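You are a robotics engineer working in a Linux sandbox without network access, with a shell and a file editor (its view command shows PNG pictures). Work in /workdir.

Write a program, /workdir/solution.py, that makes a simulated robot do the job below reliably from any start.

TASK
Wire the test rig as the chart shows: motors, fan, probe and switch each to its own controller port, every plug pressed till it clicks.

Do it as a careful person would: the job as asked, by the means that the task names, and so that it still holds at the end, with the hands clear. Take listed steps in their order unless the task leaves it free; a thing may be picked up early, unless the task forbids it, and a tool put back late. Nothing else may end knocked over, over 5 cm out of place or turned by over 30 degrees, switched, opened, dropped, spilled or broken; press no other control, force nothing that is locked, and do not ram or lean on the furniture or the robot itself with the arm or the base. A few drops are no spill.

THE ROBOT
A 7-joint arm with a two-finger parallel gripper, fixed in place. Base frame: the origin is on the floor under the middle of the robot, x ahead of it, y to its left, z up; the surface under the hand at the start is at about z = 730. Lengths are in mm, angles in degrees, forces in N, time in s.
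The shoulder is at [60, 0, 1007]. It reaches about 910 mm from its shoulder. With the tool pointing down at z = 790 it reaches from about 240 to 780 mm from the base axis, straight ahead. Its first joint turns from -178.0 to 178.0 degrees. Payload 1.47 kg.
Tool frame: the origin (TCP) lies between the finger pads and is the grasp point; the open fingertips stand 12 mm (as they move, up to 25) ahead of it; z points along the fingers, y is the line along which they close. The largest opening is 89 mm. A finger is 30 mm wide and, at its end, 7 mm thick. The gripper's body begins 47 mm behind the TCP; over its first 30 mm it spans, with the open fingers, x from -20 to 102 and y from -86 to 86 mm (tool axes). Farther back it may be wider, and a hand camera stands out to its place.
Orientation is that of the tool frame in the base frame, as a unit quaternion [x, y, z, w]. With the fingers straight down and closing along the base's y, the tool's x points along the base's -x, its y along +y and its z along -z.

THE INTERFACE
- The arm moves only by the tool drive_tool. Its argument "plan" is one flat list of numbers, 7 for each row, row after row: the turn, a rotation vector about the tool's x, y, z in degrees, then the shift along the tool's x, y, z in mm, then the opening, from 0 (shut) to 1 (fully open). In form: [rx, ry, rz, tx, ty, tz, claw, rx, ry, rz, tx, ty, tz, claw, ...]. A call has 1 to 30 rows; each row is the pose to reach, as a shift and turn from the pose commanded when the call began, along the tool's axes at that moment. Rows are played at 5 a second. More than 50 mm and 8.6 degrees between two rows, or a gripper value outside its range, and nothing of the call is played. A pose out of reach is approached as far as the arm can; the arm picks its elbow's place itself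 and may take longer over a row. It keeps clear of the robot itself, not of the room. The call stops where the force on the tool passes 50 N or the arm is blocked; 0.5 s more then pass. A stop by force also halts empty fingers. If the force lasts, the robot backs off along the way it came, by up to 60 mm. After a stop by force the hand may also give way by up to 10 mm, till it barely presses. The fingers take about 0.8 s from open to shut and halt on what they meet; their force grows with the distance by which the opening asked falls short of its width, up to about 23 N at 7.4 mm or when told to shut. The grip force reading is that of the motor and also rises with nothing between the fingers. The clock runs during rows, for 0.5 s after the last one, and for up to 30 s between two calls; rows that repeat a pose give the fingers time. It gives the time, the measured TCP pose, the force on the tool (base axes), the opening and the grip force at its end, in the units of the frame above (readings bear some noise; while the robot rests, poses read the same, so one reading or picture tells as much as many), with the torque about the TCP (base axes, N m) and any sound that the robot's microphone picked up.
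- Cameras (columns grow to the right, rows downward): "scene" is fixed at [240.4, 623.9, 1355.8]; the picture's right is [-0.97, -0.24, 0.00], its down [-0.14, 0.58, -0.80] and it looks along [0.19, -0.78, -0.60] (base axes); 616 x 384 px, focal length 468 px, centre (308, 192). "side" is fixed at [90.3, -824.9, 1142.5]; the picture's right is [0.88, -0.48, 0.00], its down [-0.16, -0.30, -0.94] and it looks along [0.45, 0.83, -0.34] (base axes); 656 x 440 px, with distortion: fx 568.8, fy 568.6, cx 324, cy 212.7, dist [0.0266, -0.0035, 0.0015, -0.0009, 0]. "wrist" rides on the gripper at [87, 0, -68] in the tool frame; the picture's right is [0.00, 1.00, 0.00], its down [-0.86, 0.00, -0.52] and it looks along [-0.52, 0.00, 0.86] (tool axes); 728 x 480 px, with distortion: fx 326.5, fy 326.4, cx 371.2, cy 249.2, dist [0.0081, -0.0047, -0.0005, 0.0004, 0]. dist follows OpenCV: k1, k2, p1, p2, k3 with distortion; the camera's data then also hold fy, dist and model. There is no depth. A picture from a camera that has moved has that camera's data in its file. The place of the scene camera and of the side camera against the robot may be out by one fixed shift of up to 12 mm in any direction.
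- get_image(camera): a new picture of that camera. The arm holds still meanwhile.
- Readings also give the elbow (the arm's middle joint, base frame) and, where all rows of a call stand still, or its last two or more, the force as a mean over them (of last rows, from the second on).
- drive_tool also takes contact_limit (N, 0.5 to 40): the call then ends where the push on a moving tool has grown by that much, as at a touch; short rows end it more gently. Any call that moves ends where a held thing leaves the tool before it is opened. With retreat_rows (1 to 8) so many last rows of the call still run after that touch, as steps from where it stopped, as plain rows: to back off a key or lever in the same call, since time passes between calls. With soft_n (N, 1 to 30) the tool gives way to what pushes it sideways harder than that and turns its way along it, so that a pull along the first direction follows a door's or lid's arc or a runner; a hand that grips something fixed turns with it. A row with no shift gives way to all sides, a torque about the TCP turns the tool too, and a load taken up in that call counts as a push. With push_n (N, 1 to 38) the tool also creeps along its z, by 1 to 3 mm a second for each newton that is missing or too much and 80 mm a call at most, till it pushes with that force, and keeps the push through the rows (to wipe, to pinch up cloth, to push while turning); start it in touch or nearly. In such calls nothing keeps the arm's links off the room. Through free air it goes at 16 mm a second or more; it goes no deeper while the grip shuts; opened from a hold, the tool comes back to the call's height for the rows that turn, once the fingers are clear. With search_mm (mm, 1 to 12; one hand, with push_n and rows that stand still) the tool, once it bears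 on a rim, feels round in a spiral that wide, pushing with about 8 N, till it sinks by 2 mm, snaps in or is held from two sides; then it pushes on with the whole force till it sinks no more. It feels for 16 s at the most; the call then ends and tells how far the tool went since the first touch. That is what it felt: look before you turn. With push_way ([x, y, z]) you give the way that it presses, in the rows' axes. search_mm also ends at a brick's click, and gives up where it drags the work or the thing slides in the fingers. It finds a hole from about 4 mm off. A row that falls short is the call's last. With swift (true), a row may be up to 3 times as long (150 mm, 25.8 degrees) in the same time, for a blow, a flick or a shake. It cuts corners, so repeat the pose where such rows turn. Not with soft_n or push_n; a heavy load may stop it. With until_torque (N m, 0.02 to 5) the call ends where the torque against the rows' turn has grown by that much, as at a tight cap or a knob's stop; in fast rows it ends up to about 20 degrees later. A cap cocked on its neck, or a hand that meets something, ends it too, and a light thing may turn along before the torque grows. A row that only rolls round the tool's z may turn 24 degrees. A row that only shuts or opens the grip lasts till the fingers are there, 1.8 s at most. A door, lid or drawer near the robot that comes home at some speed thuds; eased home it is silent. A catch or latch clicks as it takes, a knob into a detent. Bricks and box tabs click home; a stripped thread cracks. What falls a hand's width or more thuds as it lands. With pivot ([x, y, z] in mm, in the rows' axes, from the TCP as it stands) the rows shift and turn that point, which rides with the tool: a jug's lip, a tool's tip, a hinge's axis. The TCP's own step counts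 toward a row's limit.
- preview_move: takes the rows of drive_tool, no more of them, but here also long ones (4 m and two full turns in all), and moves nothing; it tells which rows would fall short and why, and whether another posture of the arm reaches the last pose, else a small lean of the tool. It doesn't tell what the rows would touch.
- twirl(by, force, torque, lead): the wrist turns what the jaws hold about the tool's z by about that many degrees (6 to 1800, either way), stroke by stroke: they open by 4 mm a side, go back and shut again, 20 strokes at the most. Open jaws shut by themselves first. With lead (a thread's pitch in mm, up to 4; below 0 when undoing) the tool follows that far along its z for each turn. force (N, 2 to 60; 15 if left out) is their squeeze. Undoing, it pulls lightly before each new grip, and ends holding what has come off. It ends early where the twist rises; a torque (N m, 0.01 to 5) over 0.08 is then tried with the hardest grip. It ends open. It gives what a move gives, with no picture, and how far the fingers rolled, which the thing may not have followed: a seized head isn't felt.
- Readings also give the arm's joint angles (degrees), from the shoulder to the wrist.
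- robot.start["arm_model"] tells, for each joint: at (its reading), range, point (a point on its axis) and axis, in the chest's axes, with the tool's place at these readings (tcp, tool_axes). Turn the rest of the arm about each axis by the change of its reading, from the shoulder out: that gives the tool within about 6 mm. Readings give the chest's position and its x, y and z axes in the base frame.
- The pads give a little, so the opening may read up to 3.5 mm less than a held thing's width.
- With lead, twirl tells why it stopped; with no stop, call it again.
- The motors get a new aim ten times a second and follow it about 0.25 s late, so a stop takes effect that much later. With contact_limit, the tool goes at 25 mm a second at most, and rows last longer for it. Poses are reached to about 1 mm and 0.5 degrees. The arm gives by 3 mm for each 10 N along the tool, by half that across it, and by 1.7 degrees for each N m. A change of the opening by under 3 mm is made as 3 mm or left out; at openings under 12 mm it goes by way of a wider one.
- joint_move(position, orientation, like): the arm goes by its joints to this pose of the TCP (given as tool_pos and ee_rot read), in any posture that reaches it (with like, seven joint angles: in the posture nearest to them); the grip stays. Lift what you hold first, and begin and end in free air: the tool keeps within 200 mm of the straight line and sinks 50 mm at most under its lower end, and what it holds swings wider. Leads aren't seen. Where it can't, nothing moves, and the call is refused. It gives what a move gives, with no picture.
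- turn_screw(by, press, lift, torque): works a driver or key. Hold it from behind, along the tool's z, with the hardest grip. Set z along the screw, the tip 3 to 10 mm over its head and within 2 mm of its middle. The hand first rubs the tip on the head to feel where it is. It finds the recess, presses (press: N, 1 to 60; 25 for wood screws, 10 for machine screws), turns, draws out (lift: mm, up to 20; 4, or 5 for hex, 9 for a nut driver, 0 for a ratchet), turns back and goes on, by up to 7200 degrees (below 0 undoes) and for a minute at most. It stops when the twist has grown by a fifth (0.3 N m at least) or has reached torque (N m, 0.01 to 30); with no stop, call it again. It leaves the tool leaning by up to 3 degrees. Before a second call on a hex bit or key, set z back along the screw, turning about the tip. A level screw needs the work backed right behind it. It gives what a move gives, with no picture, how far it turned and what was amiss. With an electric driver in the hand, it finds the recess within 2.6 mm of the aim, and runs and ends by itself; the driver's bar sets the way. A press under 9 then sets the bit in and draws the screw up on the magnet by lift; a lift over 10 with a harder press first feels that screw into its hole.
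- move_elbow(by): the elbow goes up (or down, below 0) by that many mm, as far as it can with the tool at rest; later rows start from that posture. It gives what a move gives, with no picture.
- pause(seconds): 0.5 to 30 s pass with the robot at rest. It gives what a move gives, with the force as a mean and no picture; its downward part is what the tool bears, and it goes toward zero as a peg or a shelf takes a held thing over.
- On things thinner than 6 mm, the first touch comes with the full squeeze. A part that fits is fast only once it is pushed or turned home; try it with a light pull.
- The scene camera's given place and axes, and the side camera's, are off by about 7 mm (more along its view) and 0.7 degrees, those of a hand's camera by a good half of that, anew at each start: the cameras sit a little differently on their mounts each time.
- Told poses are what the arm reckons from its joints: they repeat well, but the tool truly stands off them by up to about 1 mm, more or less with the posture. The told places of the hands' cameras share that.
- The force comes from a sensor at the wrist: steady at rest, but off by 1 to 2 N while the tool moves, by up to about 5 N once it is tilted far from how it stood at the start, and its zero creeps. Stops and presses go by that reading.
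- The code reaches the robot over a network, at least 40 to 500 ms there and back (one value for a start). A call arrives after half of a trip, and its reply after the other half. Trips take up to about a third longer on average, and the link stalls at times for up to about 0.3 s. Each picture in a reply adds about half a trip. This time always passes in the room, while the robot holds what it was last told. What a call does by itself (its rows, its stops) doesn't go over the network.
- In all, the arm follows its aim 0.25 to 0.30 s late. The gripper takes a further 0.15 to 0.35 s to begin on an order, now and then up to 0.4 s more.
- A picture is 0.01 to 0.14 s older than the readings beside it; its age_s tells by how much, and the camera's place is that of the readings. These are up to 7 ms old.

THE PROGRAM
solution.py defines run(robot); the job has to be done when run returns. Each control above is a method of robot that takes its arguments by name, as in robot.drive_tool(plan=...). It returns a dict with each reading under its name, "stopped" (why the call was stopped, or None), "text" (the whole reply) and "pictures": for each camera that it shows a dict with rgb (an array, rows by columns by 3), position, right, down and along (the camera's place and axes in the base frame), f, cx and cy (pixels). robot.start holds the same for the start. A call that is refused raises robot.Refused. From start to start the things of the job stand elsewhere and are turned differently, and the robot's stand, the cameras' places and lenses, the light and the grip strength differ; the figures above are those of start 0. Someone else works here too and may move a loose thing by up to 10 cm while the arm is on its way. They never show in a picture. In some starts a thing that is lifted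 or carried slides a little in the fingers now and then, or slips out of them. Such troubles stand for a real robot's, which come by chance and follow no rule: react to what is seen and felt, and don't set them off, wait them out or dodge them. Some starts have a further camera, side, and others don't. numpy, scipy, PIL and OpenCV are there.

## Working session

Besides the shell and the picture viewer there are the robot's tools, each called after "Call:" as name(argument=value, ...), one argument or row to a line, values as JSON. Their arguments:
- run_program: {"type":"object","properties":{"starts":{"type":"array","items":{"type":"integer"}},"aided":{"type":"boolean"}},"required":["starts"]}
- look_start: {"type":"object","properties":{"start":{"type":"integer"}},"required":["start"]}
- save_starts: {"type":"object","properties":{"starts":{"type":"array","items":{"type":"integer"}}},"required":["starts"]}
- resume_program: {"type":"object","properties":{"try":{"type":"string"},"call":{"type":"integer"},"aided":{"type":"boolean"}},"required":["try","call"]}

Start 0 reads:
time: 0.0
tool_pos: [360.1, 98.6, 1043.2]
ee_rot: [0.0, 1.0, 0.0, 0.0]
contact_force: [0.0, 0.0, 0.0]
moment: [0.0, 0.0, 0.0]
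opening: 88.9
grasp_force: 0.1
joint angles: [68.9, -42.6, -36.2, 132.4, -23.7, 84.6, -137.1]
elbow: [29.0, -167.0, 1251.0]
chest position: [0.0, 0.1, 1007.0]
chest axes: [[1.0, 0.0, 0.0], [0.0, 1.0, 0.0], [0.0, 0.0, 1.0]]
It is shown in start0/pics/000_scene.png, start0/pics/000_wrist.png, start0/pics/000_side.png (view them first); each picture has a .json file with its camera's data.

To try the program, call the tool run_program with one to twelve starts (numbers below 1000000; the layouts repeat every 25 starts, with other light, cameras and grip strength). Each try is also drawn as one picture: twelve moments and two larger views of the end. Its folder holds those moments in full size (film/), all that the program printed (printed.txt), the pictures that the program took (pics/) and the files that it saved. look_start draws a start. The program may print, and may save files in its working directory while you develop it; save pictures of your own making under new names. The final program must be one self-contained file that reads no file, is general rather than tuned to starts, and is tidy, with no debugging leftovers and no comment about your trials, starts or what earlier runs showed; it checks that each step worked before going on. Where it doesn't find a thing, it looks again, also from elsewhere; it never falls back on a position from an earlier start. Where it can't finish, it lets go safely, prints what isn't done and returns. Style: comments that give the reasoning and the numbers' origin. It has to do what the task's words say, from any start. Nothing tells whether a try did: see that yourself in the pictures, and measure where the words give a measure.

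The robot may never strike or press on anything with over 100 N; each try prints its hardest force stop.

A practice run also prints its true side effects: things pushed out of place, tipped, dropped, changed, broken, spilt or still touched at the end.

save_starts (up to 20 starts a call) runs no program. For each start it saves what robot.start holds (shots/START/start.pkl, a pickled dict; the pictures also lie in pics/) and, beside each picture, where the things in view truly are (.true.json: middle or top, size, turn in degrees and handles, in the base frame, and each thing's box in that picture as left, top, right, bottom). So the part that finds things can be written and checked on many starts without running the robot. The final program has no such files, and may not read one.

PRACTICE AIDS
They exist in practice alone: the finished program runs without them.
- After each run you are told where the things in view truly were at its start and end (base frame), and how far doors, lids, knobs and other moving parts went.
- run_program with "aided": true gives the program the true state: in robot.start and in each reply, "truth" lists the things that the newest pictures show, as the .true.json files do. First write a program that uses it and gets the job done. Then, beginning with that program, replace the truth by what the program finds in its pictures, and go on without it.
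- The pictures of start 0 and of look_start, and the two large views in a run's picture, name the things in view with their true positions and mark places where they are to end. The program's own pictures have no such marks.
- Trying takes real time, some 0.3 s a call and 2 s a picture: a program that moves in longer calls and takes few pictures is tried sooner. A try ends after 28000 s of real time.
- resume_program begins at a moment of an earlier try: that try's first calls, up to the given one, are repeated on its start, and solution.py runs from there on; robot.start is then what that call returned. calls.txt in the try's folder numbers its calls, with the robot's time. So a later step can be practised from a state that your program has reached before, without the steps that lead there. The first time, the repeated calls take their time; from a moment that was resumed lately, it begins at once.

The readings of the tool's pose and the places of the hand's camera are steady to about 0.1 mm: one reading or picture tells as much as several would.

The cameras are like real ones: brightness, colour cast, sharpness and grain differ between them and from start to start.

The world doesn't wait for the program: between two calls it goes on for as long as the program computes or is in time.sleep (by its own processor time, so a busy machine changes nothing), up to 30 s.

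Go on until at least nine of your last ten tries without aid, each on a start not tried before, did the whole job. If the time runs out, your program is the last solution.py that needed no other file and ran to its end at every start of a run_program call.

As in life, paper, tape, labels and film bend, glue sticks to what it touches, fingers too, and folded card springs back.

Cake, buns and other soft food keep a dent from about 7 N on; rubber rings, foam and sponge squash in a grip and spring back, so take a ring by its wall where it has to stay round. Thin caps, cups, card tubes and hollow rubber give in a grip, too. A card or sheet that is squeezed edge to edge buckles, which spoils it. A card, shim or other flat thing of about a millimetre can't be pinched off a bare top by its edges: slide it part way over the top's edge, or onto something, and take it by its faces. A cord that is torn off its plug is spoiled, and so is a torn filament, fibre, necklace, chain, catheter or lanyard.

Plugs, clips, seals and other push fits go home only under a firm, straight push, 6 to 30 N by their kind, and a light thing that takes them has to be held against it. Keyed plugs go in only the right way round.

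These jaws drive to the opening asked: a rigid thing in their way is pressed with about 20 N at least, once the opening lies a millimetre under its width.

```bash
cd /workdir; ls -laR . | head -50; for f in start0/pics/*.json; do echo $f; cat $f; echo; done; nproc; python3 -V
```

```text
.:
total 16
drwxr-xr-x  4 agent agent 4096 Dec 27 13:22 .
drwxr-xr-x 22 root  root  4096 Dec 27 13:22 ..
drwxr-xr-x  2 agent agent 4096 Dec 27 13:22 pics
drwxr-xr-x  3 agent agent 4096 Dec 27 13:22 start0

./pics:
total 8
drwxr-xr-x 2 agent agent 4096 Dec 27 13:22 .
drwxr-xr-x 4 agent agent 4096 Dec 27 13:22 ..

./start0:
total 12
drwxr-xr-x 3 agent agent 4096 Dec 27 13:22 .
drwxr-xr-x 4 agent agent 4096 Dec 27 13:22 ..
drwxr-xr-x 2 agent agent 4096 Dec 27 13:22 pics

./start0/pics:
total 1368
drwxr-xr-x 2 agent agent   4096 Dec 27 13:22 .
drwxr-xr-x 3 agent agent   4096 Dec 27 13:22 ..
-rw-r--r-- 1 agent agent    196 Jan  1  1970 000_scene.json
-rw-r--r-- 1 agent agent 418969 Jan  1  1970 000_scene.png
-rw-r--r-- 1 agent agent    275 Jan  1  1970 000_side.json
-rw-r--r-- 1 agent agent 404700 Jan  1  1970 000_side.png
-rw-r--r-- 1 agent agent    271 Jan  1  1970 000_wrist.json
-rw-r--r-- 1 agent agent 549432 Jan  1  1970 000_wrist.png
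start0/pics/000_scene.json
{"position": [240.4, 623.9, 1355.8], "right": [-0.9706, -0.2409, 0.0], "down": [-0.144, 0.5801, -0.8017], "along": [0.1931, -0.7781, -0.5977], "f": 468.2, "cx": 308.0, "cy": 192.0, "age_s": 0.098}
start0/pics/000_side.json
{"position": [90.3, -824.9, 1142.5], "right": [0.8777, -0.4792, 0.0], "down": [-0.1628, -0.2983, -0.9405], "along": [0.4507, 0.8255, -0.3398], "f": 568.8, "cx": 324.0, "cy": 212.7, "fy": 568.6, "dist": [0.0266, -0.0035, 0.0015, -0.0009, 0], "model": "radial", "age_s": 0.045}
start0/pics/000_wrist.json
{"position": [274.4, 98.5, 1110.9], "right": [-0.0011, 1.0, -0.0001], "down": [0.8558, 0.001, 0.5173], "along": [0.5173, 0.0004, -0.8558], "f": 326.5, "cx": 371.2, "cy": 249.2, "fy": 326.4, "dist": [0.0081, -0.0047, -0.0005, 0.0004, 0], "model": "radial", "age_s": 0.028}
2
Python 3.13.15
```

View /workdir/start0/pics/000_scene.png

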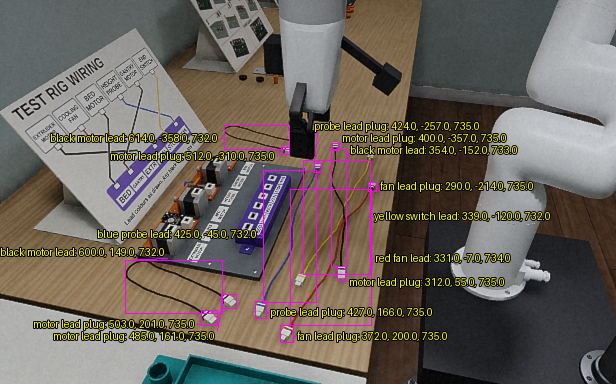

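View /workdir/start0/pics/000_wrist.png

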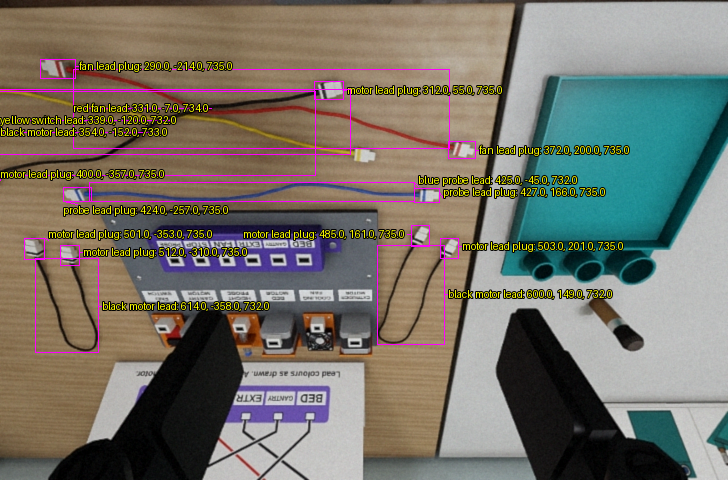

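View /workdir/start0/pics/000_side.png

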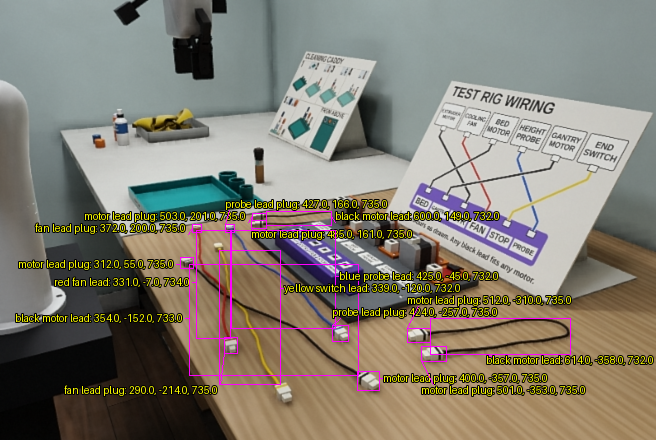

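Call:
save_starts(
  starts=[0,1,2,3,4,5,6,7,8,9,10,11,12,13,14,15,16,17,18,19],
)

```text
shots/0: start.pkl, pics/000_scene.true.json, pics/000_wrist.true.json, pics/000_side.true.json
shots/1: start.pkl, pics/000_scene.true.json, pics/000_wrist.true.json, pics/000_side.true.json
shots/2: start.pkl, pics/000_scene.true.json, pics/000_wrist.true.json, pics/000_side.true.json
shots/3: start.pkl, pics/000_scene.true.json, pics/000_wrist.true.json, pics/000_side.true.json
shots/4: start.pkl, pics/000_scene.true.json, pics/000_wrist.true.json, pics/000_side.true.json
shots/5: start.pkl, pics/000_scene.true.json, pics/000_wrist.true.json, pics/000_side.true.json
shots/6: start.pkl, pics/000_scene.true.json, pics/000_wrist.true.json, pics/000_side.true.json
shots/7: start.pkl, pics/000_scene.true.json, pics/000_wrist.true.json, pics/000_side.true.json
shots/8: start.pkl, pics/000_scene.true.json, pics/000_wrist.true.json, pics/000_side.true.json
shots/9: start.pkl, pics/000_scene.true.json, pics/000_wrist.true.json, pics/000_side.true.json
shots/10: start.pkl, pics/000_scene.true.json, pics/000_wrist.true.json, pics/000_side.true.json
shots/11: start.pkl, pics/000_scene.true.json, pics/000_wrist.true.json, pics/000_side.true.json
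shots/12: start.pkl, pics/000_scene.true.json, pics/000_wrist.true.json, pics/000_side.true.json
shots/13: start.pkl, pics/000_scene.true.json, pics/000_wrist.true.json, pics/000_side.true.json
shots/14: start.pkl, pics/000_scene.true.json, pics/000_wrist.true.json, pics/000_side.true.json
shots/15: start.pkl, pics/000_scene.true.json, pics/000_wrist.true.json, pics/000_side.true.json
shots/16: start.pkl, pics/000_scene.true.json, pics/000_wrist.true.json, pics/000_side.true.json
shots/17: start.pkl, pics/000_scene.true.json, pics/000_wrist.true.json, pics/000_side.true.json
shots/18: start.pkl, pics/000_scene.true.json, pics/000_wrist.true.json, pics/000_side.true.json
shots/19: start.pkl, pics/000_scene.true.json, pics/000_wrist.true.json, pics/000_side.true.json
```

Call:
look_start(
  start=1,
)

```text
time: 0.0
tool_pos: [403.0, -227.5, 1046.7]
ee_rot: [0.0, 1.0, 0.0, 0.0]
contact_force: [0.0, 0.0, 0.0]
moment: [0.0, 0.0, 0.0]
opening: 88.8
grasp_force: 0.0
joint angles: [-40.5, -13.2, 6.2, 117.6, 1.4, 75.5, 145.2]
elbow: [51.9, 15.0, 1303.9]
chest position: [0.2, -0.1, 1006.9]
chest axes: [[1.0, 0.0004, 0.0], [-0.0004, 1.0, 0.0], [0.0, 0.0, 1.0]]
pictures: runs/002_start1/pics/000_scene.png, runs/002_start1/pics/000_wrist.png, runs/002_start1/pics/000_side.png
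```

```bash
cd /workdir; ls -R shots/0 runs; cat shots/0/pics/000_wrist.true.json; echo; cat shots/0/pics/000_scene.true.json; python3 -c "
import pickle
d=pickle.load(open('shots/0/start.pkl','rb'))
for k,v in d.items():
    if k=='pictures':
        for c,p in v.items(): print(c,{a:(b if a!='rgb' else b.shape) for a,b in p.items()})
    else: print(k,v)
"
```

```text
runs:
002_start1

runs/002_start1:
pics

runs/002_start1/pics:
000_scene.json
000_scene.png
000_side.json
000_side.png
000_wrist.json
000_wrist.png

shots/0:
pics
start.pkl

shots/0/pics:
000_scene.json
000_scene.png
000_scene.true.json
000_side.json
000_side.png
000_side.true.json
000_wrist.json
000_wrist.png
000_wrist.true.json
{"time_s": 0.0, "things": [{"name": "black motor lead", "centre": [600.0, 149.0, 732.0], "corners": [[497.0, 156.0, 735.0], [673.0, 111.0, 732.0], [682.0, 146.0, 732.0], [515.0, 196.0, 735.0]], "top_z": 735.0, "box": [377, 245, 444, 344]}, {"name": "motor lead plug", "centre": [503.0, 201.0, 735.0], "size": [14.0, 10.0, 29.0], "yaw": -115.0, "tilt": 90, "foot_top_z": [730.0, 740.0], "box": [440, 238, 458, 258]}, {"name": "motor lead plug", "centre": [485.0, 161.0, 735.0], "size": [14.0, 10.0, 29.0], "yaw": -115.0, "tilt": 90, "foot_top_z": [730.0, 740.0], "box": [411, 225, 429, 246]}, {"name": "red fan lead", "centre": [331.0, -7.0, 734.0], "corners": [[293.0, -200.0, 735.0], [293.0, -200.0, 735.0], [370.0, 187.0, 735.0], [370.0, 187.0, 735.0]], "top_z": 737.0, "box": [73, 69, 449, 148]}, {"name": "fan lead plug", "centre": [372.0, 200.0, 735.0], "size": [14.0, 10.0, 29.0], "yaw": 169.0, "tilt": 90, "foot_top_z": [730.0, 740.0], "box": [448, 141, 475, 158]}, {"name": "fan lead plug", "centre": [290.0, -214.0, 735.0], "size": [14.0, 10.0, 29.0], "yaw": -10.0, "tilt": 90, "foot_top_z":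 [730.0, 740.0], "box": [40, 59, 75, 78]}, {"name": "black motor lead", "centre": [354.0, -152.0, 733.0], "corners": [[314.0, 42.0, 735.0], [398.0, -344.0, 735.0], [398.0, -344.0, 735.0], [314.0, 42.0, 735.0]], "top_z": 736.0, "box": [-7, 91, 315, 175]}, {"name": "motor lead plug", "centre": [312.0, 55.0, 735.0], "size": [14.0, 10.0, 29.0], "yaw": -169.0, "tilt": 90, "foot_top_z": [730.0, 740.0], "box": [314, 81, 343, 99]}, {"name": "motor lead plug", "centre": [400.0, -357.0, 735.0], "size": [14.0, 10.0, 29.0], "yaw": 12.0, "tilt": 90, "foot_top_z": [730.0, 740.0], "box": [-8, 170, -2, 181]}, {"name": "blue probe lead", "centre": [425.0, -45.0, 732.0], "corners": [[427.0, 153.0, 735.0], [424.0, -243.0, 735.0], [424.0, -243.0, 735.0], [427.0, 153.0, 735.0]], "top_z": 735.0, "box": [89, 182, 414, 201]}, {"name": "probe lead plug", "centre": [427.0, 166.0, 735.0], "size": [14.0, 10.0, 29.0], "yaw": 180.0, "tilt": 90, "foot_top_z": [730.0, 740.0], "box": [414, 188, 439, 202]}, {"name": "probe lead plug", "centre": [424.0, -257.0, 735.0], "size": [14.0, 10.0, 29.0], "yaw": 0.0, "tilt": 90, "foot_top_z": [730.0, 740.0], "box": [63, 187, 91, 201]}, {"name": "black motor lead", "centre": [614.0, -358.0, 732.0], "corners": [[514.0, -356.0, 735.0], [687.0, -397.0, 732.0], [697.0, -367.0, 732.0], [525.0, -313.0, 735.0]], "top_z": 735.0, "box": [35, 258, 98, 352]}, {"name": "motor lead plug", "centre": [512.0, -310.0, 735.0], "size": [14.0, 10.0, 29.0], "yaw": -104.0, "tilt": 90, "foot_top_z": [730.0, 740.0], "box": [60, 245, 79, 265]}, {"name": "motor lead plug", "centre": [501.0, -353.0, 735.0], "size": [14.0, 10.0, 29.0], "yaw": -104.0, "tilt": 90, "foot_top_z": [730.0, 740.0], "box": [24, 238, 44, 259]}, {"name": "yellow switch lead", "centre": [339.0, -120.0, 732.0], "corners":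 [[309.0, -317.0, 735.0], [309.0, -317.0, 735.0], [376.0, 75.0, 735.0], [376.0, 75.0, 735.0]], "top_z": 735.0, "box": [-8, 89, 350, 154]}]}
{"time_s": 0.0, "things": [{"name": "black motor lead", "centre": [600.0, 149.0, 732.0], "corners": [[497.0, 156.0, 735.0], [673.0, 111.0, 732.0], [682.0, 146.0, 732.0], [515.0, 196.0, 735.0]], "top_z": 735.0, "box": [125, 260, 222, 313]}, {"name": "motor lead plug", "centre": [503.0, 201.0, 735.0], "size": [14.0, 10.0, 29.0], "yaw": -115.0, "tilt": 90, "foot_top_z": [730.0, 740.0], "box": [201, 310, 217, 325]}, {"name": "motor lead plug", "centre": [485.0, 161.0, 735.0], "size": [14.0, 10.0, 29.0], "yaw": -115.0, "tilt": 90, "foot_top_z": [730.0, 740.0], "box": [221, 294, 236, 308]}, {"name": "red fan lead", "centre": [331.0, -7.0, 734.0], "corners": [[293.0, -200.0, 735.0], [293.0, -200.0, 735.0], [370.0, 187.0, 735.0], [370.0, 187.0, 735.0]], "top_z": 737.0, "box": [290, 189, 371, 325]}, {"name": "fan lead plug", "centre": [372.0, 200.0, 735.0], "size": [14.0, 10.0, 29.0], "yaw": 169.0, "tilt": 90, "foot_top_z": [730.0, 740.0], "box": [280, 325, 293, 342]}, {"name": "fan lead plug", "centre": [290.0, -214.0, 735.0], "size": [14.0, 10.0, 29.0], "yaw": -10.0, "tilt": 90, "foot_top_z": [730.0, 740.0], "box": [368, 182, 376, 191]}, {"name": "black motor lead", "centre": [354.0, -152.0, 733.0], "corners": [[314.0, 42.0, 735.0], [398.0, -344.0, 735.0], [398.0, -344.0, 735.0], [314.0, 42.0, 735.0]], "top_z": 736.0, "box": [331, 149, 346, 266]}, {"name": "motor lead plug", "centre": [312.0, 55.0, 735.0], "size": [14.0, 10.0, 29.0], "yaw": -169.0, "tilt": 90, "foot_top_z": [730.0, 740.0], "box": [337, 266, 345, 280]}, {"name": "motor lead plug", "centre": [400.0, -357.0, 735.0], "size": [14.0, 10.0, 29.0], "yaw": 12.0, "tilt": 90, "foot_top_z":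 [730.0, 740.0], "box": [332, 143, 338, 150]}, {"name": "blue probe lead", "centre": [425.0, -45.0, 732.0], "corners": [[427.0, 153.0, 735.0], [424.0, -243.0, 735.0], [424.0, -243.0, 735.0], [427.0, 153.0, 735.0]], "top_z": 735.0, "box": [263, 170, 316, 302]}, {"name": "probe lead plug", "centre": [427.0, 166.0, 735.0], "size": [14.0, 10.0, 29.0], "yaw": 180.0, "tilt": 90, "foot_top_z": [730.0, 740.0], "box": [255, 301, 266, 318]}, {"name": "probe lead plug", "centre": [424.0, -257.0, 735.0], "size": [14.0, 10.0, 29.0], "yaw": 0.0, "tilt": 90, "foot_top_z": [730.0, 740.0], "box": [314, 163, 321, 172]}, {"name": "black motor lead", "centre": [614.0, -358.0, 732.0], "corners": [[514.0, -356.0, 735.0], [687.0, -397.0, 732.0], [697.0, -367.0, 732.0], [525.0, -313.0, 735.0]], "top_z": 735.0, "box": [224, 125, 289, 149]}, {"name": "motor lead plug", "centre": [512.0, -310.0, 735.0], "size": [14.0, 10.0, 29.0], "yaw": -104.0, "tilt": 90, "foot_top_z": [730.0, 740.0], "box": [281, 147, 289, 154]}, {"name": "motor lead plug", "centre": [501.0, -353.0, 735.0], "size": [14.0, 10.0, 29.0], "yaw": -104.0, "tilt": 90, "foot_top_z": [730.0, 740.0]}, {"name": "yellow switch lead", "centre": [339.0, -120.0, 732.0], "corners": [[309.0, -317.0, 735.0], [309.0, -317.0, 735.0], [376.0, 75.0, 735.0], [376.0, 75.0, 735.0]], "top_z": 735.0, "box": [303, 160, 370, 274]}]}stopped None
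text time: 0.0
tool_pos: [360.1, 98.6, 1043.2]
ee_rot: [0.0, 1.0, 0.0, 0.0]
contact_force: [0.0, 0.0, 0.0]
moment: [0.0, 0.0, 0.0]
opening: 88.9
grasp_force: 0.1
joint angles: [68.9, -42.6, -36.2, 132.4, -23.7, 84.6, -137.1]
elbow: [29.0, -167.0, 1251.0]
chest position: [0.0, 0.1, 1007.0]
chest axes: [[1.0, 0.0, 0.0], [0.0, 1.0, 0.0], [0.0, 0.0, 1.0]]
time 0.0
tool_pos [360.1, 98.6, 1043.2]
ee_rot [0.0, 1.0, 0.0, 0.0]
contact_force [0.0, 0.0, 0.0]
moment [0.0, 0.0, 0.0]
opening 88.9
grasp_force 0.1
joint angles [68.9, -42.6, -36.2, 132.4, -23.7, 84.6, -137.1]
elbow [29.0, -167.0, 1251.0]
chest position [0.0, 0.1, 1007.0]
chest axes [[1.0, 0.0, 0.0], [0.0, 1.0, 0.0], [0.0, 0.0, 1.0]]
scene {'position': array([ 240.4,  623.9, 1355.8]), 'right': array([-0.9706, -0.2409,  0.    ]), 'down': array([-0.144 ,  0.5801, -0.8017]), 'along': array([ 0.1931, -0.7781, -0.5977]), 'f': 468.2, 'cx': 308.0, 'cy': 192.0, 'age_s': 0.098, 'rgb': (384, 616, 3)}
wrist {'position': array([ 274.4,   98.5, 1110.9]), 'right': array([-1.1e-03,  1.0e+00, -1.0e-04]), 'down': array([0.8558, 0.001 , 0.5173]), 'along': array([ 5.173e-01,  4.000e-04, -8.558e-01]), 'f': 326.5, 'cx': 371.2, 'cy': 249.2, 'fy': 326.4, 'dist': array([ 0.0081, -0.0047, -0.0005,  0.0004,  0.    ]), 'model': 'radial', 'age_s': 0.028, 'rgb': (480, 728, 3)}
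side {'position': array([  90.3, -824.9, 1142.5]), 'right': array([ 0.8777, -0.4792,  0.    ]), 'down': array([-0.1628, -0.2983, -0.9405]), 'along': array([ 0.4507,  0.8255, -0.3398]), 'f': 568.8, 'cx': 324.0, 'cy': 212.7, 'fy': 568.6, 'dist': array([ 0.0266, -0.0035,  0.0015, -0.0009,  0.    ]), 'model': 'radial', 'age_s': 0.045, 'rgb': (440, 656, 3)}
arm_model {'at': [68.91, -42.58, -36.22, 132.42, -23.68, 84.62, -137.09], 'range': [[-175.0, 175.0], [-116.0, 118.0], [-175.0, 175.0], [-3.0, 181.0], [-175.0, 175.0], [-95.0, 178.0], [-175.0, 175.0]], 'point': [[60.0, 0.0, 0.0], [60.0, 0.0, 0.0], [-11.4, -185.0, 215.7], [28.8, -167.0, 244.4], [304.6, 46.9, 283.0], [304.6, 46.9, 283.0], [360.2, 98.7, 186.0]], 'axis': [[0.0, 0.0, 1.0], [-0.933, 0.3599, 0.0], [-0.2435, -0.6313, 0.7363], [-0.5962, 0.6962, 0.3998], [0.729, 0.678, -0.0937], [-0.681, 0.7322, -0.0002], [0.0002, 0.0, -1.0]], 'slides': [False, False, False, False, False, False, False], 'tcp': [360.3, 98.7, 36.2], 'tool_axes': [[-1.0, -0.0003, -0.0002], [-0.0003, 1.0, 0.0], [0.0002, 0.0, -1.0]]}
```

Call:
save_starts(
  starts=[20,21,22,23,24],
)

```text
shots/20: start.pkl, pics/000_scene.true.json, pics/000_wrist.true.json, pics/000_side.true.json
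shots/21: start.pkl, pics/000_scene.true.json, pics/000_wrist.true.json, pics/000_side.true.json
shots/22: start.pkl, pics/000_scene.true.json, pics/000_wrist.true.json, pics/000_side.true.json
shots/23: start.pkl, pics/000_scene.true.json, pics/000_wrist.true.json, pics/000_side.true.json
shots/24: start.pkl, pics/000_scene.true.json, pics/000_wrist.true.json, pics/000_side.true.json
```

```bash
cd /workdir; mkdir -p tmp; cat > tmp/mont.py <<'E'
import sys,numpy as np
from PIL import Image, ImageDraw
def mont(files,out,cols=3,scale=1,labels=None):
    ims=[Image.open(f).convert('RGB') if isinstance(f,str) else Image.fromarray(f) for f in files]
    w=max(i.width for i in ims);h=max(i.height for i in ims)
    rows=(len(ims)+cols-1)//cols
    M=Image.new('RGB',(w*cols,h*rows))
    for k,i in enumerate(ims):
        if labels: ImageDraw.Draw(i).text((3,3),str(labels[k]),fill=(255,255,0))
        M.paste(i,(k%cols*w,k//cols*h))
    if scale!=1: M=M.resize((int(M.width*scale),int(M.height*scale)),Image.LANCZOS)
    M.save(out)
E
cd tmp; python3 -c "
from mont import *
import pickle
D=[pickle.load(open(f'../shots/{i}/start.pkl','rb')) for i in range(25)]
mont([d['scene']['rgb'] for d in D[:9]],'a.png',3,labels=range(9))
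mont([d['wrist']['rgb'] for d in D[:9]],'b.png',3,labels=range(9))
for i,d in enumerate(D): print(i,d['tool_pos'],d['joint angles'],'side' in d,d['scene']['position'],d['wrist']['f'],d['wrist']['rgb'].shape, d['wrist']['position']-d['tool_pos'],d['chest position'])
"
```

```text
Traceback (most recent call last):
  File "<string>", line 5, in <module>
    mont([d['scene']['rgb'] for d in D[:9]],'a.png',3,labels=range(9))
          ~^^^^^^^^^
KeyError: 'scene'
```

View /workdir/tmp/a.png

```text
The path /workdir/tmp/a.png does not exist. Please provide a valid path.
```

View /workdir/tmp/b.png

```text
The path /workdir/tmp/b.png does not exist. Please provide a valid path.
```

```bash
cd /workdir/tmp; python3 -c "
from mont import *
import pickle
D=[pickle.load(open(f'../shots/{i}/start.pkl','rb')) for i in range(25)]
mont([d['pictures']['scene']['rgb'] for d in D[:9]],'a.png',3,labels=range(9))
mont([d['pictures']['wrist']['rgb'] for d in D[:9]],'b.png',3,labels=range(9))
for i,d in enumerate(D): 
  p=d['pictures'];print(i,d['tool_pos'],d['joint angles'],'side' in p,p['scene']['position'],p['wrist']['f'],p['wrist']['rgb'].shape, (p['wrist']['position']-d['tool_pos']).round(1),d['chest position'])
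"
```

```text
0 [360.1, 98.6, 1043.2] [68.9, -42.6, -36.2, 132.4, -23.7, 84.6, -137.1] True [ 240.4  623.9 1355.8] 326.5 (480, 728, 3) [-85.7  -0.1  67.7] [0.0, 0.1, 1007.0]
1 [403.0, -227.5, 1046.7] [-40.5, -13.2, 6.2, 117.6, 1.4, 75.5, 145.2] True [ 247.8 -822.5 1331.2] 326.5 (480, 728, 3) [-87.2   0.3  67.6] [0.2, -0.1, 1006.9]
2 [381.7, 87.4, 1055.6] [81.5, -47.1, -44.8, 126.9, -30.9, 90.3, -132.7] True [ 287.3  782.9 1358.7] 326.5 (480, 728, 3) [-86.    0.3  68. ] [-0.0, 0.0, 1006.9]
3 [404.1, 349.3, 1032.1] [44.0, 2.2, 1.5, 103.7, -0.1, 74.2, -134.5] True [ 306.7 -558.6 1567.3] 326.5 (480, 728, 3) [-86.1   0.   67.6] [-0.1, -0.2, 1007.1]
4 [495.7, -192.2, 1004.3] [-23.8, 0.0, 0.0, 110.8, 0.0, 69.2, 156.1] True [  30.1  555.8 1537.5] 326.5 (480, 728, 3) [-86.2  -0.2  67.7] [0.1, -0.1, 1007.0]
5 [405.4, 231.1, 1051.2] [47.8, -12.7, -12.5, 116.2, -2.8, 76.3, -143.8] True [ 469.7  851.4 1265. ] 326.5 (480, 728, 3) [-86.8   0.3  67.7] [0.2, -0.1, 1007.0]
6 [379.8, -265.1, 1090.1] [-34.5, -12.2, -4.5, 109.6, -1.0, 82.5, 141.2] True [ 113.4 -674.9 1258.8] 326.5 (480, 728, 3) [-86.7   0.4  67.7] [-0.0, 0.1, 1006.9]
7 [388.0, 49.2, 1089.0] [77.3, -47.0, -43.4, 121.2, -30.3, 95.8, -138.9] True [ 390.1  724.4 1397.4] 326.5 (480, 728, 3) [-85.9   0.1  67.8] [-0.1, -0.0, 1006.7]
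8 [305.2, -353.4, 1021.9] [-54.0, -9.3, -1.2, 117.9, -0.2, 71.3, 124.9] True [ 278.7  746.4 1060.3] 326.5 (480, 728, 3) [-86.8   0.1  67.7] [-0.0, 0.2, 1007.0]
9 [405.1, -134.6, 1045.7] [-27.5, -21.3, 5.2, 125.0, 1.9, 76.1, 156.8] True [ 588.9  766.8 1400.8] 326.5 (480, 728, 3) [-86.8   0.5  67.6] [0.0, 0.1, 1007.0]
10 [493.6, -203.1, 991.3] [-21.0, 0.9, -4.2, 111.8, 0.0, 67.2, 155.0] True [ 250.3  807.5 1337.7] 326.5 (480, 728, 3) [-86.8   0.4  67.6] [-0.1, -0.1, 1007.1]
11 [439.9, -143.6, 1046.9] [-103.6, -41.6, 60.7, 116.1, 35.4, 87.9, 127.9] True [ 176.4  788.3 1164.6] 326.5 (480, 728, 3) [-86.3  -0.7  67.7] [0.0, 0.0, 1007.1]
12 [457.8, -70.2, 1046.4] [-96.6, -46.9, 60.6, 116.1, 39.5, 91.2, 135.0] True [  63.3  745.8 1193.4] 326.5 (480, 728, 3) [-86.2  -0.1  67.7] [0.2, -0.1, 1006.8]
13 [422.6, 326.5, 1006.4] [40.2, 2.2, 1.8, 107.9, -0.1, 69.9, -137.9] True [-133.1  647.  1273.7] 326.5 (480, 728, 3) [-86.1  -0.2  67.6] [0.2, -0.0, 1006.9]
14 [447.8, 117.3, 1024.6] [96.4, -39.3, -61.3, 119.9, -34.1, 83.0, -133.4] True [  73.6  734.3 1057.3] 326.5 (480, 728, 3) [-86.6   0.6  67.8] [-0.2, -0.0, 1007.2]
15 [323.0, 373.7, 1042.1] [53.9, -4.4, 0.9, 109.6, 0.1, 74.8, -125.3] True [ 336.3 -594.6 1497.5] 326.5 (480, 728, 3) [-86.5  -0.5  67.7] [0.0, -0.0, 1007.1]
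16 [443.5, 67.2, 1022.0] [86.6, -41.8, -58.1, 123.1, -34.7, 83.5, -139.2] True [ 232.2  620.6 1517.3] 326.5 (480, 728, 3) [-86.4  -0.6  67.8] [0.0, 0.0, 1006.9]
17 [366.5, 123.0, 1096.0] [70.3, -36.4, -33.4, 121.5, -19.1, 90.1, -137.7] True [ 168.2  574.3 1560.1] 326.5 (480, 728, 3) [-86.5   0.3  67.9] [0.0, 0.0, 1007.0]
18 [413.6, 190.2, 1001.0] [68.0, -17.9, -35.6, 126.0, -11.1, 69.0, -142.2] True [  -8.3  721.4 1077.8] 326.5 (480, 728, 3) [-86.9   0.5  67.7] [0.1, -0.0, 1007.1]
19 [485.1, 222.7, 993.1] [5.7, 1.1, 22.1, 111.4, -0.4, 67.6, -152.0] True [  30.   675.5 1274.8] 326.5 (480, 728, 3) [-87.    0.1  67.9] [-0.1, -0.0, 1007.0]
20 [434.8, -40.9, 1056.5] [74.8, -48.2, -54.8, 119.2, -37.6, 92.8, -150.8] True [  50.  -771.5 1080.3] 326.5 (480, 728, 3) [-86.5  -0.6  67.9] [-0.1, 0.0, 1007.2]
21 [399.1, -13.0, 1057.5] [73.3, -52.5, -48.3, 124.9, -36.5, 95.0, -144.8] True [ 305.6 -685.2 1365.4] 326.5 (480, 728, 3) [-86.9  -0.8  68. ] [-0.1, -0.0, 1006.9]
22 [368.0, -267.2, 991.9] [-42.7, -12.7, 1.6, 126.3, 0.4, 66.5, 138.7] True [ 260.   813.7 1116.5] 326.5 (480, 728, 3) [-87.1   0.   67.8] [0.1, 0.2, 1007.0]
23 [375.0, -200.9, 1071.7] [-37.8, -20.5, 4.3, 120.1, 1.5, 80.4, 146.0] True [ 248.1  730.2 1421. ] 326.5 (480, 728, 3) [-86.6   0.4  67.7] [0.2, -0.1, 1006.9]
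24 [442.5, -299.1, 1027.6] [-35.1, 1.2, -3.0, 105.5, 0.1, 73.1, 141.8] True [ 180.   646.1 1494.5] 326.5 (480, 728, 3) [-86.4   0.4  67.6] [-0.0, -0.2, 1006.9]
```

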